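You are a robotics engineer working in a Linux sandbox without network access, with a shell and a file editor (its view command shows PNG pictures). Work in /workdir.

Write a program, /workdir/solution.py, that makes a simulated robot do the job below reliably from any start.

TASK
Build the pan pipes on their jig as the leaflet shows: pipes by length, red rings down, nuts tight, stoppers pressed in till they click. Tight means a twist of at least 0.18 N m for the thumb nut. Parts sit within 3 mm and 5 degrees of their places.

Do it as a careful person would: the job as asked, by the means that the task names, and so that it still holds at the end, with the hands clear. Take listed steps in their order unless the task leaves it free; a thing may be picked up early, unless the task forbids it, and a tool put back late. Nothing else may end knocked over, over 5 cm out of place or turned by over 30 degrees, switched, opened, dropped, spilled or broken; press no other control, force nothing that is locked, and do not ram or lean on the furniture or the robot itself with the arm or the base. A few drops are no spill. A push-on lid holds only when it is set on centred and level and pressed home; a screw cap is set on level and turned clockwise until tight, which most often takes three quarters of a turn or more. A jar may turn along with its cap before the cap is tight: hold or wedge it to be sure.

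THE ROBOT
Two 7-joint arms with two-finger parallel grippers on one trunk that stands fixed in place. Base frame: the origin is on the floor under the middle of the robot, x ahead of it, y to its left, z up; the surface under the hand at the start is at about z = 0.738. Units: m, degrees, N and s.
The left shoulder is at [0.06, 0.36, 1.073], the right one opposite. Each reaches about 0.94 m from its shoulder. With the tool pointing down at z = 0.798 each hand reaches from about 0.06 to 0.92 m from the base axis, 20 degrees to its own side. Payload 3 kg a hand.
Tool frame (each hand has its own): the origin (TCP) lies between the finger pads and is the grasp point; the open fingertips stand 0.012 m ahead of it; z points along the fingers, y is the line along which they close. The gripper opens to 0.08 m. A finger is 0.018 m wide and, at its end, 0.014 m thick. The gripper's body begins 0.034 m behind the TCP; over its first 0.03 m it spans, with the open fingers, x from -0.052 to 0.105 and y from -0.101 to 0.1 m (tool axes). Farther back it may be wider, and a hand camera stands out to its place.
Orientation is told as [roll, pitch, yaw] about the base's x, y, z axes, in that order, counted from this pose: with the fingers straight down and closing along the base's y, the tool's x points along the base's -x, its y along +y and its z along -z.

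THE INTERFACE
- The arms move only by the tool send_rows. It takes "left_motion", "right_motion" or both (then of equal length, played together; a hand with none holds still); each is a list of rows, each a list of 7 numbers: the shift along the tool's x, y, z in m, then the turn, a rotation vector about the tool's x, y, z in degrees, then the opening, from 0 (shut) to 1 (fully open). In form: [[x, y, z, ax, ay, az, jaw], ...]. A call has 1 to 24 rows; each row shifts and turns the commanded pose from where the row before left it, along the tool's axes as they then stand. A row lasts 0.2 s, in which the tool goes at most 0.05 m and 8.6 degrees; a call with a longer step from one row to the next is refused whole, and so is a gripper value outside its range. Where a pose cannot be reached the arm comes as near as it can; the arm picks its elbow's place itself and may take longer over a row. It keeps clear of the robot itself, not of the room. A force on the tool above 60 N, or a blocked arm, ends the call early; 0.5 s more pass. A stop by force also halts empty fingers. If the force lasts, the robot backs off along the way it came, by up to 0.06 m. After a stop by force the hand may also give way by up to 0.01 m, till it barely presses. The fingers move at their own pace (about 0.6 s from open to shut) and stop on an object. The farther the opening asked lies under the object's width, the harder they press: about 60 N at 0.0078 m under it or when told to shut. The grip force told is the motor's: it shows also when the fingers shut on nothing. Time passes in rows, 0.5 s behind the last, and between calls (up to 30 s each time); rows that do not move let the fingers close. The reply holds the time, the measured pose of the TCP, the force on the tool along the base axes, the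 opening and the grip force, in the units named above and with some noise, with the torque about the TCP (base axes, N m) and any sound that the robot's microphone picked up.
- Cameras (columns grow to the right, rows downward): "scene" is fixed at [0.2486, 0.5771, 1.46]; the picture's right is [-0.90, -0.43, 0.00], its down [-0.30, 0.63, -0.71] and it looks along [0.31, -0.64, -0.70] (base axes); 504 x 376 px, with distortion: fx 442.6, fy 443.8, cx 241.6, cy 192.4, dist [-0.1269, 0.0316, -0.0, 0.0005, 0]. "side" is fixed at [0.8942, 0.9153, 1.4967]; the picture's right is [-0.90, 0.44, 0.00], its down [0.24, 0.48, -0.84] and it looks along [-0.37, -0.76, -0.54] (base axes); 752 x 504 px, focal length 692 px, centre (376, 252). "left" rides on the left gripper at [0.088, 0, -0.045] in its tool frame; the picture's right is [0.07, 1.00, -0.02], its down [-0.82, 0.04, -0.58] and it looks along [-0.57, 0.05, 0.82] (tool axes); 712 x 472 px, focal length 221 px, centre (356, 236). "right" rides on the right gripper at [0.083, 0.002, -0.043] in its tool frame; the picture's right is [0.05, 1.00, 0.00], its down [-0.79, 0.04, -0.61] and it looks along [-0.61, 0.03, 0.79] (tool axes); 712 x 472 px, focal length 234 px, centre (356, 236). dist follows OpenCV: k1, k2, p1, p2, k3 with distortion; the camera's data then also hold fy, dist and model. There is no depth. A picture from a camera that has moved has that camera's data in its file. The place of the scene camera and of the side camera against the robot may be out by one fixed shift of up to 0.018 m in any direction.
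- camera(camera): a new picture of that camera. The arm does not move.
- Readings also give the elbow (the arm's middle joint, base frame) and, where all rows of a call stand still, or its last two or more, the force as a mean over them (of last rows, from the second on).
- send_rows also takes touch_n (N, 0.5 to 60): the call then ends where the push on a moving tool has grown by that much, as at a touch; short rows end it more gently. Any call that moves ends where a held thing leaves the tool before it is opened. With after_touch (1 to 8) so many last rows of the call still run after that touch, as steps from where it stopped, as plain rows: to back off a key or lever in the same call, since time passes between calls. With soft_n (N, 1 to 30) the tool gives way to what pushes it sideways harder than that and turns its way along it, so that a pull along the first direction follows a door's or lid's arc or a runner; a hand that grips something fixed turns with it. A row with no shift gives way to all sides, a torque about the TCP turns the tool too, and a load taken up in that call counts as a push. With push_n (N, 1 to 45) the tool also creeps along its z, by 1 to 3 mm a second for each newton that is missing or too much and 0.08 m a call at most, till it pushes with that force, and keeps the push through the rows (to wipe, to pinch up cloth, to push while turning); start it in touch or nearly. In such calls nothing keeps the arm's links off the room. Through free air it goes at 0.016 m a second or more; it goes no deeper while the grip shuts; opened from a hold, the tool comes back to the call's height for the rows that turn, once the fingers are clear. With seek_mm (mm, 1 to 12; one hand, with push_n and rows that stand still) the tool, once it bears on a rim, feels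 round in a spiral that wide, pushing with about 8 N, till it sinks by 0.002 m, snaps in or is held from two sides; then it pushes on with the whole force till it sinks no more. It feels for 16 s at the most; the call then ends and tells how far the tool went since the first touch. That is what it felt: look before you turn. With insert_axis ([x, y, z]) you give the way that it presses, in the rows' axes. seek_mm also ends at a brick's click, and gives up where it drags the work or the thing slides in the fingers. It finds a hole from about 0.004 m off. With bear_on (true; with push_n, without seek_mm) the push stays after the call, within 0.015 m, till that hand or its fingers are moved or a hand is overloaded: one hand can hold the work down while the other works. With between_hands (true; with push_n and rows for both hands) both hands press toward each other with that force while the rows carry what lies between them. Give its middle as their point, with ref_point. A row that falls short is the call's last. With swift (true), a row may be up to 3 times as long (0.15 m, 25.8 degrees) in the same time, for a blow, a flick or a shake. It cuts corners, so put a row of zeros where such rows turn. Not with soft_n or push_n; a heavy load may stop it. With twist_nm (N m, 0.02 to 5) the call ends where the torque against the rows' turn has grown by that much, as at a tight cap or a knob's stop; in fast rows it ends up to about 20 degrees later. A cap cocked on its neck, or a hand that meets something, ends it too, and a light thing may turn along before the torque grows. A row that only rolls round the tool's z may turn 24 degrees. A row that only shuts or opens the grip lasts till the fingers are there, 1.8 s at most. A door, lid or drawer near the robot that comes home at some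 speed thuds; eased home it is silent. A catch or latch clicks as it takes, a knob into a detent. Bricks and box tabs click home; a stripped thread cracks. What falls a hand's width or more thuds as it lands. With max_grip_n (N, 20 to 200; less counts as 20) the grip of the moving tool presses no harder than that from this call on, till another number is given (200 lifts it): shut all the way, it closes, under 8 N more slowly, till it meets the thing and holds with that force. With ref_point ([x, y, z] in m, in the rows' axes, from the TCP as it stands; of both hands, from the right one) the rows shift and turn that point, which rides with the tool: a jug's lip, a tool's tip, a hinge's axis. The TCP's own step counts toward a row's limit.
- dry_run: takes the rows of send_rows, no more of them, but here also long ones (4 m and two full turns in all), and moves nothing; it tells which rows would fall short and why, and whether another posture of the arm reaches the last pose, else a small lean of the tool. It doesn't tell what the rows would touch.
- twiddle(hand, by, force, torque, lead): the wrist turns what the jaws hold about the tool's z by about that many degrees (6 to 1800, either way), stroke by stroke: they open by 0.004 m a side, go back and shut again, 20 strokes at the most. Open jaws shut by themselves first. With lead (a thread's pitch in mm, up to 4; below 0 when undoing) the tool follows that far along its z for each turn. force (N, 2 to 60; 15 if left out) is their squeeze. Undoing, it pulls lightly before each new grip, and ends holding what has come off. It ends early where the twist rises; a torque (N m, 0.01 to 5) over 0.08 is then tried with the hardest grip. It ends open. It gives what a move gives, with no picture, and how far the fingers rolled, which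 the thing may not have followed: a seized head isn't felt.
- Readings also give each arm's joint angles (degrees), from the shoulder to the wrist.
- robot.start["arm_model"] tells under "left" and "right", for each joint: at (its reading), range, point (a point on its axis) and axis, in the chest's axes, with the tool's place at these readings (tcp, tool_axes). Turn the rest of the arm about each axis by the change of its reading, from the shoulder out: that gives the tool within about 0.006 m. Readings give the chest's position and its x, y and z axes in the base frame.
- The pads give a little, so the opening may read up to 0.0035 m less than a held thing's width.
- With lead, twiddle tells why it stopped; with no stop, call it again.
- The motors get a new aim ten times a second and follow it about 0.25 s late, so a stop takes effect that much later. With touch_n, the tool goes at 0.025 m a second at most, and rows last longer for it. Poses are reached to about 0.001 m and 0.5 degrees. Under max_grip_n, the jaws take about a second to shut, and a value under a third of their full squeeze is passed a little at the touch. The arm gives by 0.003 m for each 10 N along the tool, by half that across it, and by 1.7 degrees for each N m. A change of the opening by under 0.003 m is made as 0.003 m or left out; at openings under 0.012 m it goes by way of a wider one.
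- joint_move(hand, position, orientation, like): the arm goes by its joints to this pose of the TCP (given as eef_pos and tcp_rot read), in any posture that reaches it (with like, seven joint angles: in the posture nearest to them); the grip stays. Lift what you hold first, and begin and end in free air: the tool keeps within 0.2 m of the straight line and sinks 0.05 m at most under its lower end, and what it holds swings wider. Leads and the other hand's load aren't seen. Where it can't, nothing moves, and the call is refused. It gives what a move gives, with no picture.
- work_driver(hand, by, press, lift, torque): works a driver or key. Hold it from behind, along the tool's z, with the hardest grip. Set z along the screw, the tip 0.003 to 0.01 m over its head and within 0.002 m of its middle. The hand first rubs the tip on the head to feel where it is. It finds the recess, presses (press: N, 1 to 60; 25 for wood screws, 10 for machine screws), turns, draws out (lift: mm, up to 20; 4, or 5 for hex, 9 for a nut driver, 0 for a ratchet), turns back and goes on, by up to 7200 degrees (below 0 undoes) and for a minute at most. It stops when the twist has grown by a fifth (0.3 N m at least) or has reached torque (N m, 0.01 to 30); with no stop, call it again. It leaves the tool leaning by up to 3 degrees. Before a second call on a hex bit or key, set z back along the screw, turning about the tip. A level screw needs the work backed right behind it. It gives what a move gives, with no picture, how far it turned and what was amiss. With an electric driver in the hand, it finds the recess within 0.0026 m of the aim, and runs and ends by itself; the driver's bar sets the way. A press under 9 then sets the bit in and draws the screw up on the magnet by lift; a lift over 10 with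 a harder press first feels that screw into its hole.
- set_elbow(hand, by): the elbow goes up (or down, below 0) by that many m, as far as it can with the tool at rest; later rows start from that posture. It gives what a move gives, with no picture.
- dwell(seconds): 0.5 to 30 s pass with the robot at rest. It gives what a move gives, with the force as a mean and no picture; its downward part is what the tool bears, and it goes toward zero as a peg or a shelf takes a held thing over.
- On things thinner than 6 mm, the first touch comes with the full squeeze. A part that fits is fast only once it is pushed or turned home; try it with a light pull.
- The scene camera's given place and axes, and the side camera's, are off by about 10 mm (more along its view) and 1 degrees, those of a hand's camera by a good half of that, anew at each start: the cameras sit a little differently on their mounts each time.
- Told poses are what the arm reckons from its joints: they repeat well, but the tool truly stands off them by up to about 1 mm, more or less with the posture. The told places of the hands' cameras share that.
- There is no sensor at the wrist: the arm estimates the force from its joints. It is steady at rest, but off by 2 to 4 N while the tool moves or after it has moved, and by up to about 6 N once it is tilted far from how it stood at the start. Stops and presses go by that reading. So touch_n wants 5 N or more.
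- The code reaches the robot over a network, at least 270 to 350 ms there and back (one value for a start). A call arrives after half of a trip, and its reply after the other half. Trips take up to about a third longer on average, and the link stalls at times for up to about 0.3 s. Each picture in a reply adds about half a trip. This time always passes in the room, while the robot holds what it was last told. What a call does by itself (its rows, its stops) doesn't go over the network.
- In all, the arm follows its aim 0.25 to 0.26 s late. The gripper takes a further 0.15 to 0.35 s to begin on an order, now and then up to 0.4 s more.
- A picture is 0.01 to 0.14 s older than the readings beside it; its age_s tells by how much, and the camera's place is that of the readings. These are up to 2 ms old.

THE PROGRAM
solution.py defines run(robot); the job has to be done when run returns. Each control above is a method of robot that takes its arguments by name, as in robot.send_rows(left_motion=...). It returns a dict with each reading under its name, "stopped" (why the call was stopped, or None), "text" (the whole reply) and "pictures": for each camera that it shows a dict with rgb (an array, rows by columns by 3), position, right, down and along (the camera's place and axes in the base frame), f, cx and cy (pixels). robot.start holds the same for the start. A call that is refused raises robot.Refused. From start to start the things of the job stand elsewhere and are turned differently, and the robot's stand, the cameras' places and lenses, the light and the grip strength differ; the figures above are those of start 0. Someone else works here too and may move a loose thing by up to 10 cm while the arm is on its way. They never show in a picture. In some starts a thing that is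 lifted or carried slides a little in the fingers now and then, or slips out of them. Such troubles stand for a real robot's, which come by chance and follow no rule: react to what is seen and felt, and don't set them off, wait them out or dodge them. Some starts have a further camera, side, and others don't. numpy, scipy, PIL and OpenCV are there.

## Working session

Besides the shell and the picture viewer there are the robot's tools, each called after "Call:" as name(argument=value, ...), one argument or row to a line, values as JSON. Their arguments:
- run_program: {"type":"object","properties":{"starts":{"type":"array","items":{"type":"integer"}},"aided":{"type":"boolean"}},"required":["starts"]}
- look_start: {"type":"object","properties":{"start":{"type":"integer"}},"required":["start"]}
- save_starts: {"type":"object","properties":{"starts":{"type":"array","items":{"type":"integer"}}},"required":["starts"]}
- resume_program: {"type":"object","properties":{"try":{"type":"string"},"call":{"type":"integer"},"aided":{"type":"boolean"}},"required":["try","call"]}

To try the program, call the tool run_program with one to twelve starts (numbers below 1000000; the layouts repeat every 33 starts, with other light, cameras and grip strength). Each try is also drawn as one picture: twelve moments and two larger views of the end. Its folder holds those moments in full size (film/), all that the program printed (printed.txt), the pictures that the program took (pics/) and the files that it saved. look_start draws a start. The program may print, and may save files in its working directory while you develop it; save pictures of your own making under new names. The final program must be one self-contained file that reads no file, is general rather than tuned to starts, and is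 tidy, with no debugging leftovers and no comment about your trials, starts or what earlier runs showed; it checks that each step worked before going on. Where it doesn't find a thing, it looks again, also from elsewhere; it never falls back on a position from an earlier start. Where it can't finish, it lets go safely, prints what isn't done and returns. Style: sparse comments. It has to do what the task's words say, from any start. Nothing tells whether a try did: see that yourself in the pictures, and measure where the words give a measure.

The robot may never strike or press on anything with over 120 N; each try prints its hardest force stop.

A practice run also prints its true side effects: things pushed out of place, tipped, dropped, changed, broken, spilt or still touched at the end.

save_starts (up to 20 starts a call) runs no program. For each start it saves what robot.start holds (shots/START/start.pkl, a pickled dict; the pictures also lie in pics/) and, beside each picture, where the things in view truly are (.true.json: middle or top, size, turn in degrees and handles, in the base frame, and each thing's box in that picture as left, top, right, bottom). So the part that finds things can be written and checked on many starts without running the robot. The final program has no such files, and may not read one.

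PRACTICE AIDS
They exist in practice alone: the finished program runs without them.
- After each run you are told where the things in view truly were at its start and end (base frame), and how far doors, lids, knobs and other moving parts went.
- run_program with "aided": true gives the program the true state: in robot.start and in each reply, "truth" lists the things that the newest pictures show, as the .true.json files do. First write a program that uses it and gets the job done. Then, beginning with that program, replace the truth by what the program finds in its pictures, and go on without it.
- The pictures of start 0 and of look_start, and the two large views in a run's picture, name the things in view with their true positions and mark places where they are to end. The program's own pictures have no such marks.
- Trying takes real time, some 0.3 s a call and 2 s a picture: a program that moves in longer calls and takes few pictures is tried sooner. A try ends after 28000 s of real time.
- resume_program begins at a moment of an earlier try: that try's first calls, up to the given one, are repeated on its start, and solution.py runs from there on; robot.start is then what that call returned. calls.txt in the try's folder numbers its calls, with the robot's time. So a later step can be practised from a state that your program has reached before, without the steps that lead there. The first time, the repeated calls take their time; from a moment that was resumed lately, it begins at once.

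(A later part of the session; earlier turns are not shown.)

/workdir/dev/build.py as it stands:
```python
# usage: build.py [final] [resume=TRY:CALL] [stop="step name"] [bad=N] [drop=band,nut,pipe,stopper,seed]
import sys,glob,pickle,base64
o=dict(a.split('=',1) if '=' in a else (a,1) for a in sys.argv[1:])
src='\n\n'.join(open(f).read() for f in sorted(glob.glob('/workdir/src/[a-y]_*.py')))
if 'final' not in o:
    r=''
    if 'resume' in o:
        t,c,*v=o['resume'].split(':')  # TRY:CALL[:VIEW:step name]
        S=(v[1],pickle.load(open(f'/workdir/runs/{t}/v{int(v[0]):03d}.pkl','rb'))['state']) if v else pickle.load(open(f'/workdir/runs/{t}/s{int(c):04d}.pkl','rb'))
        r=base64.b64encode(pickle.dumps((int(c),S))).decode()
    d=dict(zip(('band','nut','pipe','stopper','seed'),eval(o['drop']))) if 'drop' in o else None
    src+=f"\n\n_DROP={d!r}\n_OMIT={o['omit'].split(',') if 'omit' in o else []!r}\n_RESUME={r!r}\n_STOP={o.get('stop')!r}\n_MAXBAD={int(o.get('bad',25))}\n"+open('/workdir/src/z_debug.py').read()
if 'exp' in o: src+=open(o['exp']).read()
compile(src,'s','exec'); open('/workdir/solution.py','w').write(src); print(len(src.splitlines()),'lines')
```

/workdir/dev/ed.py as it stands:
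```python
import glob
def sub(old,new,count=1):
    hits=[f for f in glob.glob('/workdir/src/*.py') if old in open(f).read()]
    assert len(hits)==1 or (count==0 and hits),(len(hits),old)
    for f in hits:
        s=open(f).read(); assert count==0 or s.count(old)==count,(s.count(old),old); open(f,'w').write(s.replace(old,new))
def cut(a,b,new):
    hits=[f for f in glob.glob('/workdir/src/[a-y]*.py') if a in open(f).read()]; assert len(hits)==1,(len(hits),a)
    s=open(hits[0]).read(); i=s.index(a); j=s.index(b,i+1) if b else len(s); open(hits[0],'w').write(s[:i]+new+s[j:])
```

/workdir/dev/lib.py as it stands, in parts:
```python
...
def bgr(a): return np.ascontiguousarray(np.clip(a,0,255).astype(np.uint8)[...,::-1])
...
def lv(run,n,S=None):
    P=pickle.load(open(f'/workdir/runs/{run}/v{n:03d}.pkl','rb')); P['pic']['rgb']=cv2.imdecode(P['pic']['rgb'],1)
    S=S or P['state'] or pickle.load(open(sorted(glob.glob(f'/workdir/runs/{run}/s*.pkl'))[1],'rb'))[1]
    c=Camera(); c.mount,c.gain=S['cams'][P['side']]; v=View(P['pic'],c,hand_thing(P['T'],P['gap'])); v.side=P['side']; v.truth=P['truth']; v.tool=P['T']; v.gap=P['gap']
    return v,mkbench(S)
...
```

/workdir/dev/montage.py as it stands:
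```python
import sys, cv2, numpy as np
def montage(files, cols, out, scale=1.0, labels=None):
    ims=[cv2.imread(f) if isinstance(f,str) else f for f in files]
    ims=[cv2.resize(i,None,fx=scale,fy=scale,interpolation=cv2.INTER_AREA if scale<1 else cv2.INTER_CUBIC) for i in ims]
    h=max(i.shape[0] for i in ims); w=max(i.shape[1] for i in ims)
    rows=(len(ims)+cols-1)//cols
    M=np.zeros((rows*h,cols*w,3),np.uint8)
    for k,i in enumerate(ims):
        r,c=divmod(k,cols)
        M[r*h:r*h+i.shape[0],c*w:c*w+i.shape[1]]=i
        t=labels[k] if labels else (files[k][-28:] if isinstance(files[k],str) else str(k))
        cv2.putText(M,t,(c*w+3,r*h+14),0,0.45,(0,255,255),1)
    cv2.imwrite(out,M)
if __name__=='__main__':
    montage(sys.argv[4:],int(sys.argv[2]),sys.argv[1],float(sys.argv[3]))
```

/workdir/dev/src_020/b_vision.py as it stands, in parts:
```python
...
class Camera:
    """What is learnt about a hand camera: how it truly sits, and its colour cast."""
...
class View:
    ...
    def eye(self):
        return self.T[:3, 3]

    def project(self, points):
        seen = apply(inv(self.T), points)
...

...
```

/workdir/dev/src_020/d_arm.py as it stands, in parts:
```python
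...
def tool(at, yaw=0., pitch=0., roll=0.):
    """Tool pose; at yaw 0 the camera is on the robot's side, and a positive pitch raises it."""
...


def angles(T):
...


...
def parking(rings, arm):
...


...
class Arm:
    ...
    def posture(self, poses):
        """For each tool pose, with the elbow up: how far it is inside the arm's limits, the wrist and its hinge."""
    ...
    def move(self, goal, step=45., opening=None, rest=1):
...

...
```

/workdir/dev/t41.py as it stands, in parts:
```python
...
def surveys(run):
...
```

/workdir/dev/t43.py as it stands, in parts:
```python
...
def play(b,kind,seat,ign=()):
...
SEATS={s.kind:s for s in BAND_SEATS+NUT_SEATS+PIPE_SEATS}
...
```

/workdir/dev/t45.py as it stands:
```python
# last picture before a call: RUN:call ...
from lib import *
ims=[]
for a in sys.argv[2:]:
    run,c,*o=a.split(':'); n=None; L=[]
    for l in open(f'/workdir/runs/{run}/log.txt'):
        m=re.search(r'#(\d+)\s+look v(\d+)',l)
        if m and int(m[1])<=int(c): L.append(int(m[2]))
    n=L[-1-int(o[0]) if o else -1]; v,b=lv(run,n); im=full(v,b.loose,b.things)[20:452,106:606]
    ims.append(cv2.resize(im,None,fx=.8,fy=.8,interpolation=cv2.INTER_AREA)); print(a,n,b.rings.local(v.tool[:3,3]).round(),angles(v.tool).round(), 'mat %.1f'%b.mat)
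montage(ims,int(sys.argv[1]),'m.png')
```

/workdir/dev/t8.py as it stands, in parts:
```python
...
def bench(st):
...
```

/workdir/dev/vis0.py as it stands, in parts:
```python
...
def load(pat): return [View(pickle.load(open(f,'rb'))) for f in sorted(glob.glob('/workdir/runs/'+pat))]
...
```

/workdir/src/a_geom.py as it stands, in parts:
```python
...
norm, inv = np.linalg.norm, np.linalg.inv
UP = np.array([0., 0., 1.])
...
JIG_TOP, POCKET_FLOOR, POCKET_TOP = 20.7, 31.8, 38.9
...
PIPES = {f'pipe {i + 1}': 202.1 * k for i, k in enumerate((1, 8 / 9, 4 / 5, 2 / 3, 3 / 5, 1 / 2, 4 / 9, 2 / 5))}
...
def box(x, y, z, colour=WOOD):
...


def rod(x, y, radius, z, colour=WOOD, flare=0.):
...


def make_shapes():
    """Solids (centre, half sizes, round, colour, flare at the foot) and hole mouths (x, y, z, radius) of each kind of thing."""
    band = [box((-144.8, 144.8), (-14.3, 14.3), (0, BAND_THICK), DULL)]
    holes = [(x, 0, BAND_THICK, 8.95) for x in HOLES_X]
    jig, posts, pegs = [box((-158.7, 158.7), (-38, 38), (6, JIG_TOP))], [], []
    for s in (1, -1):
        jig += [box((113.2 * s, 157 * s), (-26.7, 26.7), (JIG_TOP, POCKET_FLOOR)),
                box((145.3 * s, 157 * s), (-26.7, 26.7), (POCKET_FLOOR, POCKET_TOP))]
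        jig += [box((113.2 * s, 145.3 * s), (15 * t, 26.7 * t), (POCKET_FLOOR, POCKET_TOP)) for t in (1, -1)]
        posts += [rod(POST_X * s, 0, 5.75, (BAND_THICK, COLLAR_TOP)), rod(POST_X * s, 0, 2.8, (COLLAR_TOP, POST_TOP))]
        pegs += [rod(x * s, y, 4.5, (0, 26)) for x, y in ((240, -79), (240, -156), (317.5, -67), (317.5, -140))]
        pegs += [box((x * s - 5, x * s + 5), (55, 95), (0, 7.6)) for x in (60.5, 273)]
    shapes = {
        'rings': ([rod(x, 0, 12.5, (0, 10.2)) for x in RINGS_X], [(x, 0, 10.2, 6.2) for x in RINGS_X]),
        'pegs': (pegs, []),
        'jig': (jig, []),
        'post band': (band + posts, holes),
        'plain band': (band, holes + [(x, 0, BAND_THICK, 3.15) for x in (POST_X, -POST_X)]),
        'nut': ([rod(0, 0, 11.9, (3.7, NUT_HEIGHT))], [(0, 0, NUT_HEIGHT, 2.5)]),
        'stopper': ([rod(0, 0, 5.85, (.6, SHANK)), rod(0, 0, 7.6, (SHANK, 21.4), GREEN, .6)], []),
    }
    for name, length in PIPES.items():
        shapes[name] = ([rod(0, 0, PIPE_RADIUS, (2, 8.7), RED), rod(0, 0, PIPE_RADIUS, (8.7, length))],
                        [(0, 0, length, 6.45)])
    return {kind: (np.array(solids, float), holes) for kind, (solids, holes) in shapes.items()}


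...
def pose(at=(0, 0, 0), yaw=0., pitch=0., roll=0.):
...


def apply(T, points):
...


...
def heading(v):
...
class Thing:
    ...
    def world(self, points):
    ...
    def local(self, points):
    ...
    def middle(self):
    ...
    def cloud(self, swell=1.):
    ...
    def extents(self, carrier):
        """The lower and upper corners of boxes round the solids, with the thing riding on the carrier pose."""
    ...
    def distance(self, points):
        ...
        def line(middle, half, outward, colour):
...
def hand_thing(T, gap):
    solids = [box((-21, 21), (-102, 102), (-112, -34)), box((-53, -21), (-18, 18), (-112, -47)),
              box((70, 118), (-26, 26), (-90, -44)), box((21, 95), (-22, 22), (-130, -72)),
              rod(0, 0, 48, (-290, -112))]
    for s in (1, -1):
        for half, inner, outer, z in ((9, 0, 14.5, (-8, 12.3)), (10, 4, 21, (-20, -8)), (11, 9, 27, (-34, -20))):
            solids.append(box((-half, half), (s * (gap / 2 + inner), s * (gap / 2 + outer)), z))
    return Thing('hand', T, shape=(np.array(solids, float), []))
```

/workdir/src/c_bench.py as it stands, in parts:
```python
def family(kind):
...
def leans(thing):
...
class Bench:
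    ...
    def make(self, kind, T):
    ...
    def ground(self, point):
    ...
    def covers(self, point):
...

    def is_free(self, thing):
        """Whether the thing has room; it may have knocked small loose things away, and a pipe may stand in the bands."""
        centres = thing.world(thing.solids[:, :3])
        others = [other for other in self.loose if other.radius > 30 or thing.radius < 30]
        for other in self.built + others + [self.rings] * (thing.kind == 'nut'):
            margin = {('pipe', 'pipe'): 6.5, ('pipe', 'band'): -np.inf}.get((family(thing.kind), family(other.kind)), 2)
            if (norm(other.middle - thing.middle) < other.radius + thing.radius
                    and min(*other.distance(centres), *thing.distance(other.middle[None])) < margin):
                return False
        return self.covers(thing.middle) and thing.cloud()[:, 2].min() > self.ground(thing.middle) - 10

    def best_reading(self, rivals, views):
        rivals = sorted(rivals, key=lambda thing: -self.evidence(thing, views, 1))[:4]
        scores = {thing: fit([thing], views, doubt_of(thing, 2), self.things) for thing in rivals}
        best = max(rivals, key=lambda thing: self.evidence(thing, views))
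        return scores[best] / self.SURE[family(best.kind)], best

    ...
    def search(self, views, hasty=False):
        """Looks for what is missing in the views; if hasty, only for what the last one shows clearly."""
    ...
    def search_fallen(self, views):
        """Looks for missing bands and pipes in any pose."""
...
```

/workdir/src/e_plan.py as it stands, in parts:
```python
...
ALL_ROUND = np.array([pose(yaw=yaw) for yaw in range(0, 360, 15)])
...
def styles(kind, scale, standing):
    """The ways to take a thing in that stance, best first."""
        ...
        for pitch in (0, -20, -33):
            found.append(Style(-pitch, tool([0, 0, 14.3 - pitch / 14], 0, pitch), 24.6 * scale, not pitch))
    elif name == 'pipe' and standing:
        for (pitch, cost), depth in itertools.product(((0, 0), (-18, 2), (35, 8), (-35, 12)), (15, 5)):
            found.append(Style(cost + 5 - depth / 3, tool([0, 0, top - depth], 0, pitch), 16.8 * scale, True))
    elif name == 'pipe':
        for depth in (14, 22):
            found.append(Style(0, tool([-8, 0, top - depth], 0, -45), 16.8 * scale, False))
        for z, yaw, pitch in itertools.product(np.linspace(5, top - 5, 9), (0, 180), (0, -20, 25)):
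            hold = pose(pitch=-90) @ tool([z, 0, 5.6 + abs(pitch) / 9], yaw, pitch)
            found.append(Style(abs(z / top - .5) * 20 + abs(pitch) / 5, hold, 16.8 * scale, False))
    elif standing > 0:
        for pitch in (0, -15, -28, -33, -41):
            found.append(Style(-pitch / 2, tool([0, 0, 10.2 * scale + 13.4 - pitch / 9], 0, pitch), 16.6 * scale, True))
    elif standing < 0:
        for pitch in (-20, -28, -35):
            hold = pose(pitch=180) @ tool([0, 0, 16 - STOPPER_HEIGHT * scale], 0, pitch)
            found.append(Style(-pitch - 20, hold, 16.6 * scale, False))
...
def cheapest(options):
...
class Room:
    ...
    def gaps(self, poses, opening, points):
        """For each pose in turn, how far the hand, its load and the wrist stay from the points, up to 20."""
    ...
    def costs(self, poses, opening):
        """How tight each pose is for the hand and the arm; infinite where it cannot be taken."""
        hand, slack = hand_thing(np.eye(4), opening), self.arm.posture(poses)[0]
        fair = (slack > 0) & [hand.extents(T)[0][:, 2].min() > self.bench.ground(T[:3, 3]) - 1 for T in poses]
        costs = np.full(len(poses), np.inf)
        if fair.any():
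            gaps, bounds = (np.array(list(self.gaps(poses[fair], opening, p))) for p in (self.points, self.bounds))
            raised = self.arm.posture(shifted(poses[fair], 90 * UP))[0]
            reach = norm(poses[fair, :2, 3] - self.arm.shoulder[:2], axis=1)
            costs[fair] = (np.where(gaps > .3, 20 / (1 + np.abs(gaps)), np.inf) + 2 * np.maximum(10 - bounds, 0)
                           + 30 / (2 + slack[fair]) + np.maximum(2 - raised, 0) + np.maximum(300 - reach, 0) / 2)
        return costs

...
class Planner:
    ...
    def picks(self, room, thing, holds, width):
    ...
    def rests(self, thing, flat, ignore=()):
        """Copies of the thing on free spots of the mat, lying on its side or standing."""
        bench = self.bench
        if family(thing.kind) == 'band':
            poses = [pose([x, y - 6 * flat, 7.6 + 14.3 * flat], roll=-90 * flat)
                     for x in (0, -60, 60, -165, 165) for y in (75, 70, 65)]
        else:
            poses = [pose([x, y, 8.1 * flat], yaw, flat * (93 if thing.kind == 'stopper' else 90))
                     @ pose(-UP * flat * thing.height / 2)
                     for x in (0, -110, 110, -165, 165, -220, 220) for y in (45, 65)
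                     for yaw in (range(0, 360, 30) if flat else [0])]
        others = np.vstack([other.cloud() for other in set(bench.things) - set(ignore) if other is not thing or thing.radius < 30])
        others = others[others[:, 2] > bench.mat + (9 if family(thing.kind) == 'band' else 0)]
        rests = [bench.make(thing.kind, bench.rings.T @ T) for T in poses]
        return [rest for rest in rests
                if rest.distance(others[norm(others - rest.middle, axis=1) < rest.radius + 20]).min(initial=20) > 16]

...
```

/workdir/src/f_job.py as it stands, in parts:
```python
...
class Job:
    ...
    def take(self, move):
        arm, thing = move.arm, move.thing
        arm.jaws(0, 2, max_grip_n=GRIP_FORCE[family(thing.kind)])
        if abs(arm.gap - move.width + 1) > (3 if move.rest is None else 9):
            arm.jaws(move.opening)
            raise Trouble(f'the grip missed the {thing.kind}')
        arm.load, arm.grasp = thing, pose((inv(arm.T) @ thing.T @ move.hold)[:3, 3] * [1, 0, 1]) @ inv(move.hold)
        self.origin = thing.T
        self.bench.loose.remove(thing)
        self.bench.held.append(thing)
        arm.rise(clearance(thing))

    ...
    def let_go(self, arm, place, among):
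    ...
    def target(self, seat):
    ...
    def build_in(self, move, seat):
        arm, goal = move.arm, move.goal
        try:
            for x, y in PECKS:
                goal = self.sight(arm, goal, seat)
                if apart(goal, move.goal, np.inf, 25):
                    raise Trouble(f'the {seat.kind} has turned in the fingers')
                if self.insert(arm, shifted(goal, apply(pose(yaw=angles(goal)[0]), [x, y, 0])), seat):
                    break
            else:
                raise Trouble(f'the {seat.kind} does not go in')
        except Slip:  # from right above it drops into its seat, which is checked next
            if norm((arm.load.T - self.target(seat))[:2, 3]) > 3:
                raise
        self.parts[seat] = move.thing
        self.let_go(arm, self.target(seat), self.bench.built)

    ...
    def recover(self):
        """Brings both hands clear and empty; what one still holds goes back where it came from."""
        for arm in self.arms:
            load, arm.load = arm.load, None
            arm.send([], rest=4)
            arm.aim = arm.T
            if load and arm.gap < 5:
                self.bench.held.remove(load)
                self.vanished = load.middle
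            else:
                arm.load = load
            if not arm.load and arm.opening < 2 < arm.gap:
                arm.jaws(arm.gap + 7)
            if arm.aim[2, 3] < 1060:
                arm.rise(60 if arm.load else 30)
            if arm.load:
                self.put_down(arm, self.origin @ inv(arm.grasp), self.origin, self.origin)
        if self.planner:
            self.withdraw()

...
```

```bash
cd /workdir/dev && grep 'PLAN' ../runs/023_start14/log.txt | sed -n '8,17p' | cut -c1-200; python3 t45.py 3 023_start14:436 023_start14:348 023_start1:361 023_start1:905 023_start14:589 023_start14:577; ./lg 023_start1 868 900 | cut -c1-230 | grep -v 'fold\|search' | head -20
```

```text
 385.4 #192  PLAN 6s ('left', 'pipe 3', 0, 'cost 36', 'at', [327.0, -182.0, 11.0], '[746.8 251.5 768.5 | -151.8 -1.3 0.0]', 'open 28.4', 'rest', '[535.8 87.0 765.0 | -94.8 0.0 0.0]')
 472.6 #243  PLAN 7s ('left', 'pipe 3', 0, 'cost 30', 'at', [324.0, -178.0, 8.0], '[743.0 249.1 765.8 | -151.8 -0.7 0.0]', 'open 28.4', 'rest', '[535.8 87.0 765.0 | -94.8 0.0 0.0]')
 541.1 #261  PLAN 6s ('left', 'pipe 3', 0, 'cost 24', 'at', [167.0, 66.0, 8.0], '[545.3 199.2 767.4 | 85.2 45.0 0.0]', 'open 28.4', 'rest', '[548.6 143.5 887.4 | 175.2 -45.0 0.0]')
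 592.8 #285  PLAN 1s ('right', 'pipe 3', 1, 'cost 14', 'at', [169.0, 66.0, 81.0], '[540.6 144.2 894.4 | 55.2 -18.0 -0.0]', 'open 28.4', 'build', '[696.0 1.8 913.4 | 84.9 -18.0 0.0]')
 649.9 #313  PLAN 1s ('right', 'pipe 4', 1, 'cost 13', 'at', [-331.0, -122.0, 67.0], '[683.2 -358.2 878.0 | 60.0 -18.0 0.0]', 'open 28.4', 'build', '[692.8 -22.1 898.0 | 84.9 -18.0 0.0]')
 707.9 #345  PLAN 83s ('right', 'pipe 6', 1, 'cost 4', 'at', [-262.0, -160.0, 51.0], '[725.7 -293.8 835.1 | 30.0 0.0 0.0]', 'open 28.4', 'rest', '[526.7 -20.3 835.1 | -4.8 0.0 0.0]')
 758.6 #360  PLAN 108s ('right', 'pipe 6', 1, 'cost 5', 'at', [-262.0, -160.0, 51.0], '[725.5 -294.3 835.1 | -30.0 0.0 0.0]', 'open 28.4', 'rest', '[526.7 -20.3 835.1 | 25.2 0.0 0.0]')
 829.2 #383  PLAN 5s ('right', 'pipe 4', 0, 'cost 16', 'at', [-257.0, -139.0, 8.0], '[705.2 -288.0 765.2 | 78.2 -0.9 0.0]', 'open 28.4', 'rest', '[561.4 143.7 765.0 | 55.2 0.0 0.0]')
 875.9 #401  PLAN 9s ('left', 'pipe 4', 0, 'cost 19', 'at', [170.0, 45.0, 8.0], '[536.3 107.7 767.4 | -124.8 45.0 0.0]', 'open 28.4', 'rest', '[517.3 -178.1 861.0 | -124.8 -45.0 0.0]')
 936.1 #429  PLAN 2s ('right', 'pipe 4', 1, 'cost 16', 'at', [-169.0, 66.0, 67.0], '[512.7 -184.7 878.0 | -19.8 -18.0 0.0]', 'open 28.4', 'build', '[692.8 -22.1 898.0 | 84.9 -18.0 0.0]')
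023_start14:436 91 [-169.   67.  247.] [-20. -18.  -0.] mat 751.3
023_start14:348 76 [-261. -160.  202.] [30. -0. -0.] mat 751.3
023_start1:361 73 [109.  65. 220.] [110. -18.   0.] mat 738.1
023_start1:905 183 [-330.  -53.  266.] [-0. 30.  0.] mat 738.1
023_start14:589 120 [-208. -104.  275.] [ 0. 30.  0.] mat 751.3
023_start14:577 118 [-80. -83. 274.] [-0. 30. -0.] mat 751.3
1922.0 #869 look v174 right look_at
1925.8 #872 look v175 right look_at
1925.8 #872 FOUND pipe 8 [-105, -19, 7] yaw -111 tilt 91
1925.8 #872 PLAN 4s ('right', 'pipe 8', 0, 'cost 28', 'at', [-105.0, -19.0, 7.0], '[679.9 -99.6 752.6 | -16.4 -19.1 0.0]', 'open 28.9', 'rest', '[528.3 127.1 754.0 | 154.8 -20.0 0.0]')
1960.9 #875 look v176 right observe
1960.9 #875 GONE [('stopper', [-91.0, -29.0, 8.0])]
1960.9 #875 reached False [-0.02 0.57 1.15 0.53 -0. 0.01]
1966.6 #878 look v177 right look_at
1970.2 #881 look v178 right look_at
1974.2 #884 look v179 right look_at
1987.6 #890 look v180 left look_at
1999.9 #896 look v181 right look_at
2005.4 #899 look v182 right look_at
```

View /workdir/dev/m.png

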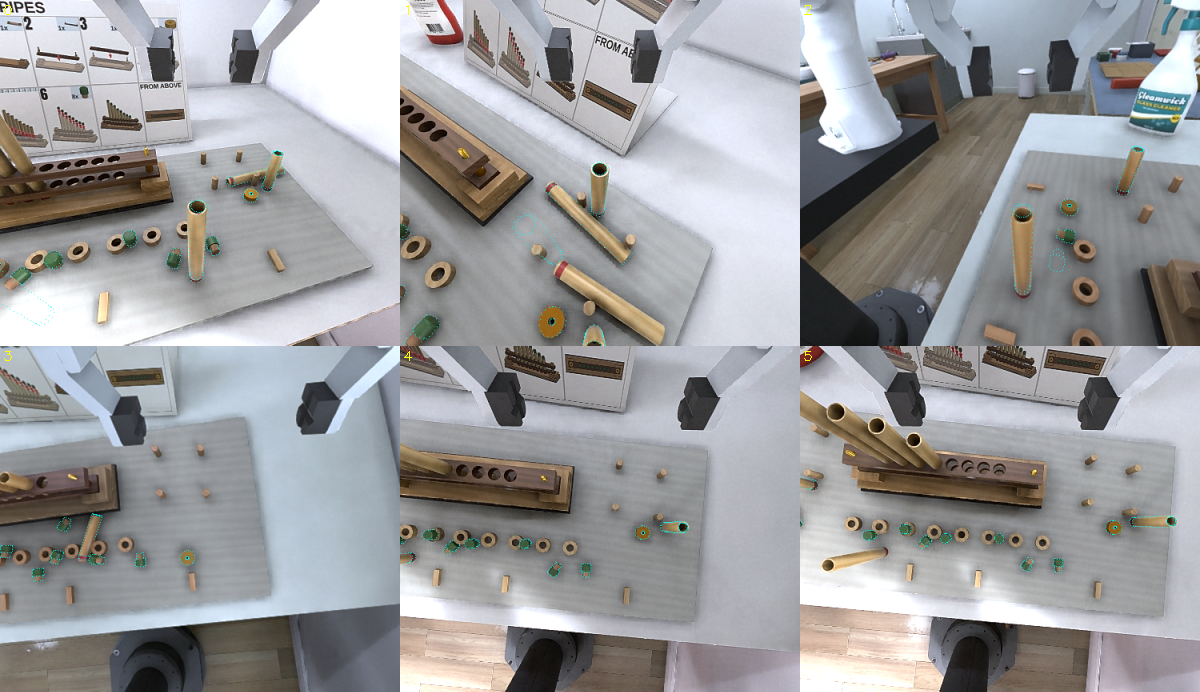

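```bash
cd /workdir/dev && ./lg 023_start14 372 430 a | cut -c1-150 | grep -v 'load moved\|reached\|descend' ; ./cv 6 $(for n in 84 85 86 87 88 89 90; do echo 023_start14:$n:-2,61,50:70:pipe; done)
```

```text
 813.5 #373 . r 24 [575.7 -85.9 891.2] [11.7, -0.1, -0.2] F [2.4, -0.8, -1.0] Tz -0.08 gap 16.3 27.7 
 816.5 #374 . r 11 [527.7 -19.5 866.6] [25.2, 0.1, -0.2] F [1.7, -0.3, -1.3] Tz -0.06 gap 16.3 27.1 
 816.5 #375 look v083 right follow_load
 818.9 #377 . r 4 [527.8 -19.3 865.6] [25.2, 0.1, -0.2] F [1.4, -0.5, -1.5] Tz 0.0 gap 16.3 26.9 
 818.9 #378 look v084 right follow_load
 821.4 #380 . r 4 [527.8 -19.4 865.7] [25.2, 0.1, -0.2] F [1.3, -0.5, -1.4] Tz 0.0 gap 16.3 27.2 
 825.4 #381 . r 16 {'touch_n': 6} [528. -19.7 834.3] [25.2, 0.1, -0.2] F [1.9, -1.0, 3.5] Tz 0.14 gap 16.3 27.7 
 827.4 #382 . r 2 [527.9 -19.7 834.2] [25.2, 0.2, -0.2] F [2.4, -0.3, -1.1] Tz 0.15 gap 22.4 0.0 
 829.2 #383 . r 5 [527.6 -20. 863.5] [25.1, 0.1, -0.1] F [1.0, -0.6, -1.5] Tz 0.02 gap 22.4 0.1 
 829.2 #383 PLAN 5s ('right', 'pipe 4', 0, 'cost 16', 'at', [-257.0, -139.0, 8.0], '[705.2 -288.0 765.2 | 78.2 -0.9 0.0]', 'open 28.4', 'rest', '[561.
 839.2 #385 . r 18 [ 705.3 -287.9 880.3] [77.9, -0.7, -0.1] F [1.5, -0.3, -0.9] Tz 0.1 gap 28.3 0.0 
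 839.2 #386 look v085 right observe
 842.4 #388 . r 8 [ 705.5 -286. 802.9] [77.9, -0.7, -0.1] F [1.5, -0.7, -1.1] Tz 0.04 gap 28.3 0.0 
 842.4 #389 look v086 right observe
 844.6 #390 . r 4 [ 705.6 -286.1 798.7] [77.9, -0.7, -0.1] F [1.9, -0.9, -1.5] Tz 0.04 gap 28.3 0.1 
 845.5 #391 . r 1 [ 705.6 -286. 797.9] [77.9, -0.7, -0.1] F [1.4, -1.0, -1.2] Tz 0.03 gap 28.3 0.1 
 850.0 #392 . r 17 {'touch_n': 6} [ 705.1 -285.7 764.4] [77.9, -0.7, 0.0] F [1.7, -0.8, -0.9] Tz 0.06 gap 28.3 0.1 row 17 (right hand): the force on t
 852.4 #393 . r 3 {'max_grip_n': 28} [ 705.1 -285.8 764.4] [77.9, -0.7, -0.1] F [1.7, -0.8, -0.8] Tz 0.07 gap 15.4 26.4 
 854.2 #394 . r 5 [ 705. -286. 802.1] [77.9, -0.7, 0.0] F [2.1, -0.9, -2.0] Tz -0.05 gap 15.4 26.5 
 854.2 #394 picked gap 15.4 of 16.4
 860.3 #396 . r 24 [640.8 -94.4 962.5] [67.9, -0.5, -0.1] F [1.6, -0.4, -0.5] Tz -0.07 gap 15.4 26.9 
 865.9 #397 . r 24 [561.5 142.8 917.6] [54.9, -0.4, 0.2] F [1.5, -0.8, -1.3] Tz 0.05 gap 15.4 26.8 
 868.1 #398 . r 7 [561.9 143.7 799.2] [55.0, -0.2, 0.1] F [1.1, -0.7, -0.7] Tz 0.06 gap 15.4 26.9 
 872.1 #399 . r 16 {'touch_n': 6} [562.3 144.2 764.5] [55.0, -0.4, 0.1] F [0.2, -1.6, 3.1] Tz -0.08 gap 15.4 26.5 
 874.1 #400 . r 2 [562.2 144.2 764.5] [55.0, -0.4, 0.1] F [1.3, 0.2, -1.1] Tz -0.13 gap 22.4 0.5 
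 875.9 #401 . r 5 [562. 143.9 794.5] [55.0, -0.4, 0.1] F [1.1, 0.4, -1.7] Tz -0.2 gap 22.2 0.0 
 875.9 #401 PLAN 9s ('left', 'pipe 4', 0, 'cost 19', 'at', [170.0, 45.0, 8.0], '[536.3 107.7 767.4 | -124.8 45.0 0.0]', 'open 28.4', 'rest', '[517.3 -
 887.4 #403 . r 24 [ 472.8 -162. 1111.5] [1.5, 0.1, 0.5] F [1.9, -1.3, -0.9] Tz 0.02 gap 22.2 0.1 
 888.8 #404 . r 3 [ 469.6 -170.6 1111.8] [0.1, 0.1, 0.5] F [1.7, -0.7, -0.4] Tz -0.06 gap 22.2 0.1 
 890.7 #405 . r 0 {'hand': 'right', 'position': [0.335, -0.45, 1.1113073634112811], 'orientation': [0.0, 0.0, 0.0], 'like': [-18, -50, 0, 156, 0, 75, 
 890.7 #405 fold [ -1. -20. 23. 132. 9. 67. 17.] [-17. -50. -1. 155. -0. 75. -18.]
 896.7 #407 . l 24 [536.6 107.8 996.4] [-124.9, 45.1, -0.1] F [0.4, 2.1, 0.4] Tz -0.02 gap 28.1 0.0 
 898.9 #408 . l 7 [536. 107.7 881.9] [-124.9, 45.0, 0.0] F [-0.7, 0.6, -0.2] Tz -0.09 gap 28.1 0.1 
 898.9 #409 look v087 left observe
 902.3 #411 . l 8 [537.9 107.4 805.2] [-122.9, 45.0, 0.0] F [0.5, 2.0, 1.3] Tz -0.07 gap 28.1 0.1 
 902.3 #412 look v088 left observe
 904.8 #413 . l 4 [538. 107.7 800.8] [-123.0, 45.0, 0.0] F [0.5, 2.1, 1.5] Tz 0.08 gap 28.1 0.0 
 905.8 #414 . l 1 [537.7 106.8 799.8] [-123.0, 45.1, 0.0] F [0.8, 2.7, 1.6] Tz 0.01 gap 28.1 0.1 
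 909.8 #415 . l 16 {'touch_n': 6} [538.2 107.3 767. ] [-122.9, 45.1, 0.0] F [-0.2, 2.4, 6.0] Tz 0.03 gap 28.1 0.6 thud, thud, thud 
 912.2 #416 . l 3 {'max_grip_n': 28} [538. 106.9 767. ] [-122.8, 45.2, 0.1] F [0.1, 1.9, 7.5] Tz 0.04 gap 16.1 26.5 
 914.0 #417 . l 5 [538.3 106.7 802.7] [-122.8, 45.0, 0.2] F [-0.6, 1.3, 0.3] Tz -0.12 gap 16.1 26.6 
 914.0 #417 picked gap 16.1 of 16.4
 920.0 #419 . l 24 [523.5 -95.5 973.9] [-124.1, -18.9, 0.2] F [-0.7, 0.7, 0.6] Tz -0.02 gap 16.1 25.9 
 923.6 #420 . l 14 [ 517.4 -177.7 894. ] [-124.9, -45.1, 0.0] F [-1.2, -1.6, 2.8] Tz 0.05 gap 16.1 26.0 
 923.6 #420 SWING 43 [ 1. 54. 50. 95. 10. 43. -96.]
 923.6 #421 look v089 left follow_load
 926.1 #423 . l 4 [ 517.1 -177.7 895. ] [-125.4, -44.9, 0.6] F [-1.2, -1.5, 1.0] Tz 0.05 gap 16.1 26.3 
 926.1 #423 SWING 42 [ 1. 53. 50. 95. 10. 43. -96.]
 926.1 #424 look v090 left follow_load
 928.5 #426 . l 4 [ 517.1 -177.8 895.1] [-125.2, -44.4, 0.3] F [-1.2, -0.5, 1.2] Tz 0.03 gap 16.1 26.7 
 928.5 #426 SWING 42 [ 1. 53. 50. 95. 10. 43. -96.]
 932.4 #427 . l 15 {'touch_n': 6} [ 517.9 -178.3 861.9] [-125.2, -44.4, 0.3] F [0.4, 0.5, 1.9] Tz -0.04 gap 16.1 26.7 row 15 (left hand): the force on
 934.3 #428 . l 2 [ 517.3 -178.1 862. ] [-125.2, -44.4, 0.3] F [0.5, 1.1, 2.2] Tz 0.03 gap 22.0 0.1 
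 936.1 #429 . l 5 [ 517.2 -177.6 894.1] [-125.1, -44.4, 0.3] F [-1.4, 0.1, 1.4] Tz -0.03 gap 22.0 0.0 
 936.1 #429 PLAN 2s ('right', 'pipe 4', 1, 'cost 16', 'at', [-169.0, 66.0, 67.0], '[512.7 -184.7 878.0 | -19.8 -18.0 0.0]', 'open 28.4', 'build', '[69
```

View /workdir/dev/m.png

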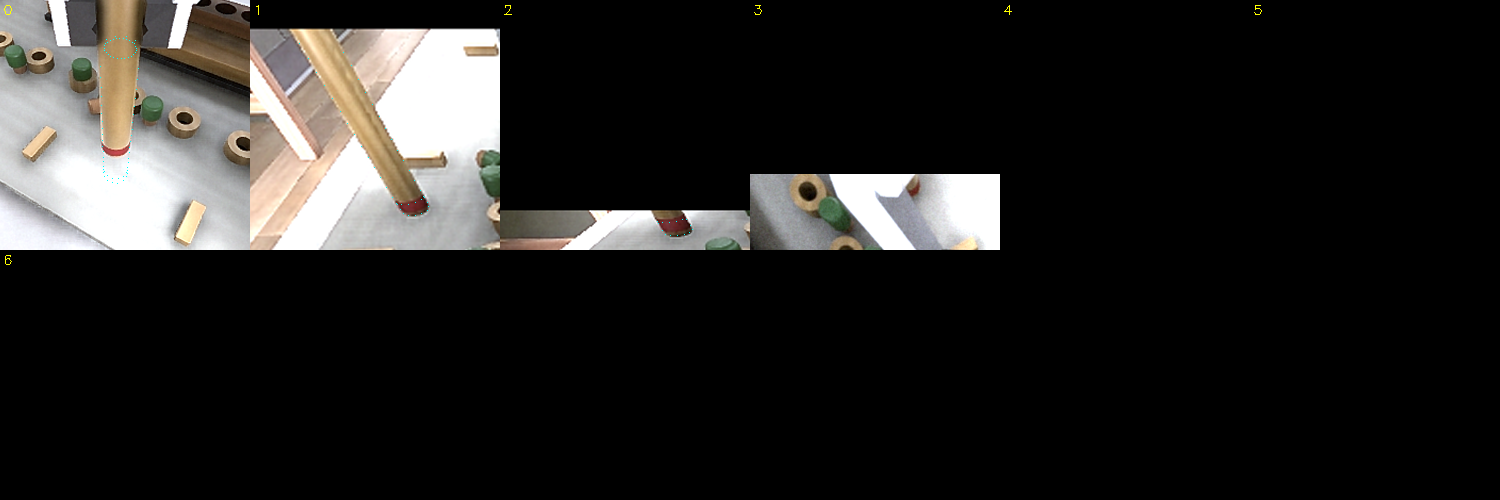

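```bash
cd /workdir/dev && python3 - <<'E'
from lib import *
import t8
a=Arm(t8.R,'left')
for z in (805,785,767):
    T=tool([538.2,107.3,z],-122.9,45.1); p=np.array([527.8,-19.5,850]); print(apply(inv(T),p), hand_thing(T,28).distance(p[None]), a.posture(T)[1]-p)
S=pickle.load(open('../shots/0/start.pkl','rb')); ims=[]
for cam,side,off in (('side','left',(11,5.6)),('scene','left',(0,0)),('scene','right',(0,0))):
    P=S['pictures'][cam]
    T=tool(np.array(S[side+'_eef_pos'])*1000,*S[side+'_tcp_rot'][::-1]); h=hand_thing(T,80)
    v=View(P,Camera(),hand_thing(pose([0,0,-999]),0))
    k=3; im=cv2.resize(bgr(v.rgb*1.4),None,fx=k,fy=k,interpolation=cv2.INTER_CUBIC); sg=1 if side=='left' else -1
    for s in [h.solids[0],np.array(box((-25,25),(0,88),(-155,-118)))]:
        c=np.array(list(itertools.product((1,-1),repeat=3))); uv=(v.project(h.world(s[:3]+c*s[3:6]))+.5+off)*k
        for i,j in itertools.combinations(range(8),2):
            if np.abs(c[i]-c[j]).sum()==2: cv2.line(im,tuple(uv[i].astype(int)),tuple(uv[j].astype(int)),(255,255,0),1)
    u=np.maximum((v.project(h.world([0,0,-100]))*k).astype(int)-240,0); ims.append(im[u[1]:u[1]+480,u[0]:u[0]+480])
montage(ims,3,'m.png')
E
```

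```text
[ -47.26   60.14 -111.18] [26.26] [[-85.11  73.95 151.67]]
[ -33.1    60.14 -125.3 ] [17.97] [[-82.67  73.67 132.76]]
[ -20.35   60.14 -138.  ] [15.49] [[-80.54  73.37 115.67]]
```

View /workdir/dev/m.png

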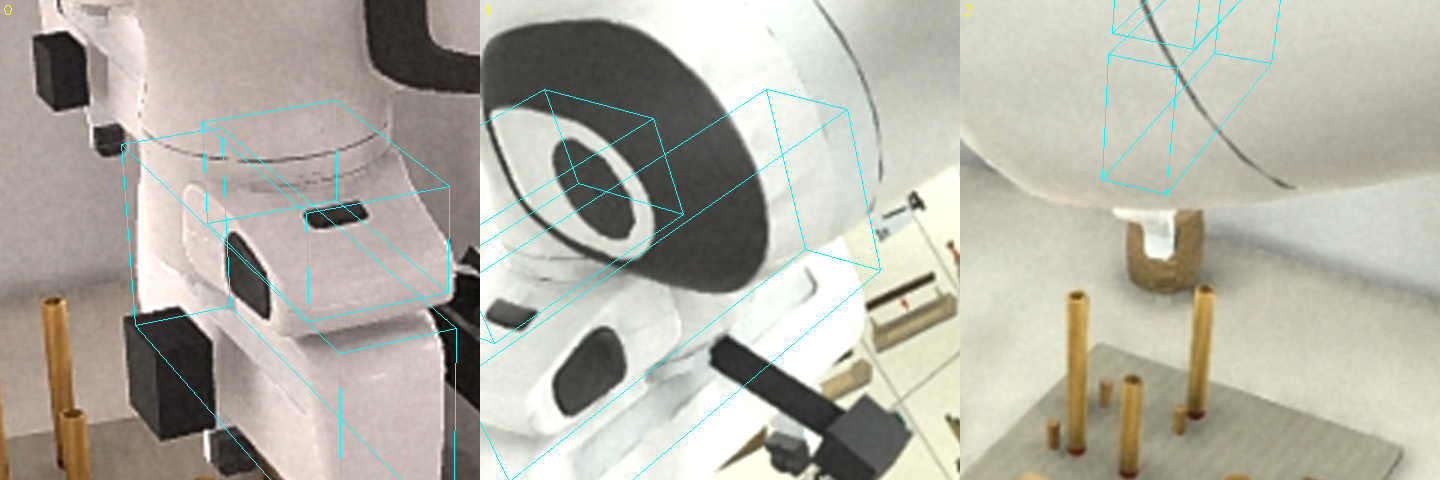

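```bash
cd /workdir/dev && export OMP_NUM_THREADS=1; python3 - <<'E'
from ed import *
sub("box((-53, -21), (-18, 18), (-112, -47)),","box((-53, -21), (-20, 20), (-112, -42)),")
sub("              rod(0, 0, 48, (-290, -112))]","              box((-33, 33), (-90, 90), (-160, -80)), rod(0, 0, 48, (-290, -112))]")
sub("""    jig, posts, pegs = [box((-158.7, 158.7), (-38, 38), (6, JIG_TOP))], [], []
""","""    jig, posts = [box((-158.7, 158.7), (-38, 38), (6, JIG_TOP))], []
    pegs = [rod(x, y, 5.7, (0, 26)) for x, y in ((240, -79), (240, -156), (317, -65), (317, -137),
                                                 (-240, -79), (-240, -156), (-317, -69), (-317, -146))]
""")
sub("""        pegs += [rod(x * s, y, 4.5, (0, 26)) for x, y in ((240, -79), (240, -156), (317.5, -67), (317.5, -140))]
""","")
sub("(55, 95), (0, 7.6)) for x in (60.5, 273)]","(58, 92), (0, 7.6)) for x in (60.5, 275.5)]")
sub("""        fair = (slack > 0) & [hand.extents(T)[0][:, 2].min() > self.bench.ground(T[:3, 3]) - 1 for T in poses]
""","""        lows = np.array([hand.extents(T)[0][:, 2] for T in poses])
        fair = (slack > 0) & (lows[:, 0] > self.bench.mat + 2) & (lows.min(1) > [self.bench.ground(T[:3, 3]) - 1 for T in poses])
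""")
cut("    def is_free(self, thing):","    def best_reading",'''    def is_free(self, thing):
        """Whether the thing has room; it may have knocked small loose things away, and a pipe may stand in the bands."""
        core, margins = thing.solids[:, :3], {('pipe', 'pipe'): 6.5}
        if thing.kind in PIPES and leans(thing):
            core = np.linspace(8, thing.height - 8, 12)[:, None] * UP
        else:
            margins['pipe', 'band'] = -np.inf
        others = [other for other in self.loose if other.radius > 30 or thing.radius < 30]
        for other in self.built + others + [self.rings] * (thing.kind == 'nut'):
            if (norm(other.middle - thing.middle) < other.radius + thing.radius
                    and min(*other.distance(thing.world(core)), *thing.distance(other.middle[None]))
                    < margins.get((family(thing.kind), family(other.kind)), 2)):
                return False
        return self.covers(thing.middle) and thing.cloud()[:, 2].min() > self.ground(thing.middle) - 10

''')
cut("            poses = [pose([x, y, 8.1 * flat], yaw,","        others = np.vstack([other.cloud()","""            spots = list(itertools.product((280, -280, 350, -350), () if flat else (-110, 10)))
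            spots += itertools.product((0, -110, 110, -165, 165, -220, 220), (45, 65))
            poses = [pose([x, y, 8.1 * flat], yaw, flat * (93 if thing.kind == 'stopper' else 90))
                     @ pose(-UP * flat * thing.height / 2) for x, y in spots for yaw in (range(0, 360, 30) if flat else [0])]
""")
sub("""        except Slip:  # from right above it drops into its seat, which is checked next
            if norm((arm.load.T - self.target(seat))[:2, 3]) > 3:
                raise
""","""        except Slip:  # what has entered its seat stays there, which is checked next
            miss = (arm.load.T - self.target(seat))[:3, 3]
            if norm(miss[:2]) > 3 or miss[2] > 24:
                raise
""")
sub("""                self.bench.held.remove(load)
                self.vanished = load.middle
""","""                self.bench.held.remove(load)
                self.vanished = load.middle
""")
E
cat > t47.py <<'E'
from t41 import *
run='023_start14'; V=[lv(run,n)[0] for n in range(113,123)]; b=lv(run,122)[1]; print(b.missing); t=time.time(); b.search_fallen(V[:4]); b.search_fallen(V); b.search(V); print(b.missing,time.time()-t)
E
(python3 t47.py; python3 t43.py "023_start18:$(python3 -c "
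from t41 import *
print([i for i,g in enumerate(surveys('023_start18')) if 83 in g][0])"):pipe 5") > /tmp/a 2>&1 & python3 t41.py 020_start19:9 019_start11:0 2>&1 | cut -c1-200; wait; cat /tmp/a
```

```text
020_start19 [106, 107, 108, 109, 110, 111, 112, 113, 114, 115] ['pipe 4']
    pipe 4 1.41 ev 58 [  7. -58.  56.] [-99.  41.   0.]
  5s []
019_start11 [76, 77, 78, 79, 80, 81, 82, 83, 84, 85] ['pipe 8']
    pipe 8 1.74 ev 67 [-80. -36.  10.] [ 158.   89. -180.]
  5s []
['pipe 6']
['pipe 6'] 63.79994773864746
 after 4: []
023_start18:3:pipe 5
  NONE 15s
```

```bash
cd /workdir/dev && export OMP_NUM_THREADS=1; python3 - <<'E'
from ed import *
cut("        except Slip:  # what has entered","        self.parts[seat] = move.thing","""        except Slip:
            miss = (arm.load.T - self.target(seat))[:3, 3]
            if norm(miss[:2]) > 3:
                raise
            if miss[2] > 24:  # what has fallen into its seat is taken again and set in properly
                self.let_go(arm, self.target(seat), self.bench.loose)
                raise
""")
E
cat > t44.py <<'E'
from t43 import *
for run,k,kind in (('023_start18',3,'pipe 5'),):
  b=lv(run,surveys(run)[k][0])[1]; b.loose=[b.make(*x) for x in pickle.load(open(f'/tmp/b_{run}_{k}.pkl','rb'))]
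  t=[x for x in b.loose if x.kind==kind][0]
  print(t.middle,b.rings.local(t.world([[0,0,0],[0,0,t.height]])).round(), [(x.kind,b.rings.local(x.middle).round().tolist()) for x in b.loose if x.radius>30])
  A=[Arm(t8.R,'right'),Arm(t8.R,'left')]; P=Planner(b,A)
  for a in A:
      a.aim=parking(b.rings,a)
      room=P.room(a,t)
      for s in styles(t.kind,t.scale,0):
        p=cheapest(P.picks(room,t,ALL_ROUND@s.hold,s.width))
        if p: print(a.side,s.hold[:3,3],p[0],angles(p[1]))
  print(len(P.rests(t,True)),len(P.rests(t,False)))
E
python3 t44.py | head -20
```

```text
[789.37 102.59 763.72] [[ -46. -146.    9.]
 [ -45. -267.   13.]] [('pipe 8', [-1.0, 66.0, 40.0]), ('pipe 6', [-296.0, -77.0, 51.0]), ('pipe 4', [-169.0, 46.0, 7.0]), ('pipe 7', [305.0, -43.0, 45.0]), ('pipe 5', [-45.0, -206.0, 11.0])]
4 12
```

```bash
cd /workdir/dev && export OMP_NUM_THREADS=1; python3 - <<'E'
from ed import *
sub("(0, 180), (0, -20, 25)):","(0, 180), (0, -20, 19, 28, 40)):")
sub("5.6 + abs(pitch) / 9], yaw, pitch)","5.6 + min(abs(pitch) / 9, 3)], yaw, pitch)")
E
python3 t44.py | head; python3 - <<'E'
import cProfile,pstats
from t43 import *
run='023_start14'; b=lv(run,76)[1]; s=SEATS['pipe 4']
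cProfile.run("play(b,'pipe 4',pose(b.jig.world([s.x,0,s.z]),heading(b.jig.T[:3,0])))",'/tmp/p'); pstats.Stats('/tmp/p').sort_stats('cumtime').print_stats(16)
E
```

```text
[789.37 102.59 763.72] [[ -46. -146.    9.]
 [ -45. -267.   13.]] [('pipe 8', [-1.0, 66.0, 40.0]), ('pipe 6', [-296.0, -77.0, 51.0]), ('pipe 4', [-169.0, 46.0, 7.0]), ('pipe 7', [305.0, -43.0, 45.0]), ('pipe 5', [-45.0, -206.0, 11.0])]
4 12
  104s right pipe 6 c29 ([-262.0, -160.0, 96.0], [135.0, 35.0, 0.0]) w16 -> ([358.0, 10.0, 96.0], [-125.0, 35.0, 0.0]) 
  9s right pipe 4 c23 ([-195.0, -146.0, 15.0], [78.0, -1.0, 0.0]) w16 -> ([224.0, 14.0, 14.0], [55.0, 0.0, 0.0]) 
  9s left pipe 4 c19 ([124.0, 72.0, 16.0], [-125.0, 45.0, 0.0]) w16 -> ([8.0, 46.0, 120.0], [-95.0, -45.0, 0.0]) 
  1s right pipe 4 c14 ([-0.0, 46.0, 130.0], [10.0, -18.0, 0.0]) w16 -> ([12.0, -103.0, 150.0], [85.0, -18.0, 0.0]) build
Tue Jan  5 18:19:01 2027    /tmp/p

         57868109 function calls (57868099 primitive calls) in 122.787 seconds

   Ordered by: cumulative time
   List reduced from 243 to 16 due to restriction <16>

   ncalls  tottime  percall  cumtime  percall filename:lineno(function)
        1    0.000    0.000  123.166  123.166 {built-in method builtins.exec}
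        1    0.000    0.000  123.166  123.166 <string>:1(<module>)
        1    0.000    0.000  123.166  123.166 /workdir/dev/t43.py:5(play)
        4    0.000    0.000  123.163   30.791 <string>:1272(plan)
       16    0.000    0.000  122.649    7.666 <string>:1227(best_move)
      420    0.162    0.000  122.628    0.292 <string>:1168(carry)
       15    0.007    0.000  121.743    8.116 <string>:1209(detour)
    40731    0.209    0.000  121.177    0.003 <string>:1145(recall)
    15373    0.542    0.000  120.946    0.008 <string>:1135(choose)
    13380    0.955    0.000  120.160    0.009 <string>:1077(costs)
    26834    0.021    0.000  113.936    0.004 <string>:1043(cheapest)
    26932    0.042    0.000  113.915    0.004 {built-in method builtins.min}
    40515    0.131    0.000  113.870    0.003 <string>:1161(picks)
    33042    0.269    0.000  101.895    0.003 <string>:1084(<genexpr>)
   292326   30.237    0.000  101.594    0.000 <string>:1062(gaps)
        1    0.000    0.000   95.756   95.756 <string>:1234(clearing)
```

```bash
cd /workdir/dev && export OMP_NUM_THREADS=1; cat >> t44.py <<'E'
  for a in A:
      room=P.room(a,t)
      for s in styles(t.kind,t.scale,0):
        T=t.T@ALL_ROUND@s.hold; T=T[T[:,2,2].argmin()]; sl=a.posture(T)[0][0]; g=next(room.gaps([T],21,room.points))
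        if sl>-12 and g>-5: print(a.side,b.rings.local(T[:3,3]).round(),angles(T).round(),'slack %.0f gap %.1f'%(sl,g), hand_thing(T,21).extents(np.eye(4))[0][:,2].min()-b.ground(T[:3,3]))
E
python3 t44.py | head -20
```

```text
[789.37 102.59 763.72] [[ -46. -146.    9.]
 [ -45. -267.   13.]] [('pipe 8', [-1.0, 66.0, 40.0]), ('pipe 6', [-296.0, -77.0, 51.0]), ('pipe 4', [-169.0, 46.0, 7.0]), ('pipe 7', [305.0, -43.0, 45.0]), ('pipe 5', [-45.0, -206.0, 11.0])]
4 12
right [ -45. -206.   19.] [-173.   21.    0.] slack -9 gap 2.9 14.050306745441503
right [ -45. -220.   20.] [-173.   30.    0.] slack -7 gap -1.6 14.866498416912691
right [ -46. -151.   15.] [ 7. -2.  0.] slack -10 gap -1.9 2.5240235380438207
right [ -45. -248.   21.] [-173.   42.    0.] slack -12 gap 1.4 15.608629674486451
left [ -45. -234.   18.] [ 7. -2.  0.] slack -1 gap -4.9 14.846142312489292
left [ -45. -234.   18.] [-173.    2.    0.] slack -1 gap 1.8 14.846142312489292
left [ -45. -248.   18.] [ 7. -2.  0.] slack -7 gap 8.7 15.233162108230204
left [ -45. -248.   18.] [-173.    2.    0.] slack -7 gap 12.7 15.233162108230204
left [ -46. -178.   18.] [ 7. 17.  0.] slack -8 gap 6.8 3.530903221787412
left [ -46. -178.   18.] [-173.  -18.    0.] slack -9 gap 20.0 3.558391270267407
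left [ -46. -164.   18.] [ 7. 17.  0.] slack -1 gap 5.0 3.1438834260465
left [ -46. -164.   18.] [-173.  -18.    0.] slack -3 gap 9.3 3.171371474526495
left [ -46. -151.   18.] [-173.  -18.    0.] slack 3 gap -3.5 2.7843516787855833
left [ -46. -151.   18.] [ 7. 26.  0.] slack -11 gap 0.2 3.0541640858914434
```

```bash
cd /workdir/dev && export OMP_NUM_THREADS=1; python3 - <<'E'
from ed import *
sub("> (3 if move.rest is None else 9):","> (3 if move.rest is None or thing.kind in PIPES else 9):")
E
(timeout 560 python3 t8.py 1 4 8 17 > /tmp/a & timeout 560 python3 t8.py 18 36 43 67 > /tmp/b; wait); cat /tmp/a /tmp/b | cut -c1-250; python3 build.py drop=1,1,0,0,6 bad=200 stop="fit the pipe 1"
```

```text
1 [626.  11.] rests 9 [(6, 'R95/-35 c24'), (13, 'R95/-48 c29'), (18, 'L-145/0 c30>R95/-43 c12 22s'), (19, 'R-25/0 c63>R95/-48 c12 18s')]
4 [608.  55.] rests 8 [(9, 'L74/0 c23'), (13, 'L89/0 c25'), (17, 'R104/0 c25>R89/-43 c14 18s'), (18, 'R-107/15 c28>R89/-48 c15 12s')]
8 [ 500. -123.] rests 5 [(17, 'R56/3 c24>R100/-43 c12 26s'), (18, 'R56/7 c29>R85/-43 c11 22s'), (19, 'R40/0 c27>R85/-43 c11 13s')]
17 [509.  22.] rests 9 [(2, 'L1/-20 c35>L15/0 c8 6s')]
18 [582. 123.] rests 9 [(5, 'R82/-18 c23'), (18, 'L-53/0 c28>R97/-48 c13 22s'), (19, 'L-98/-12 c28>R97/-48 c13 19s')]
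36 [510. -91.] rests 6 [(16, 'R128/0 c26>R83/-43 c12 29s'), (17, 'R113/0 c27>R98/-43 c13 26s'), (18, 'R-37/-12 c51>R83/-43 c14 29s'), (19, 'R113/0 c25>R83/-43 c12 14s')]
43 [ 432. -208.] rests 7 [(1, 'R76/0 c29'), (18, 'L-75/3 c26>R76/-43 c12 19s'), (19, 'R-44/0 c35>R76/-43 c13 14s')]
1889 lines
```

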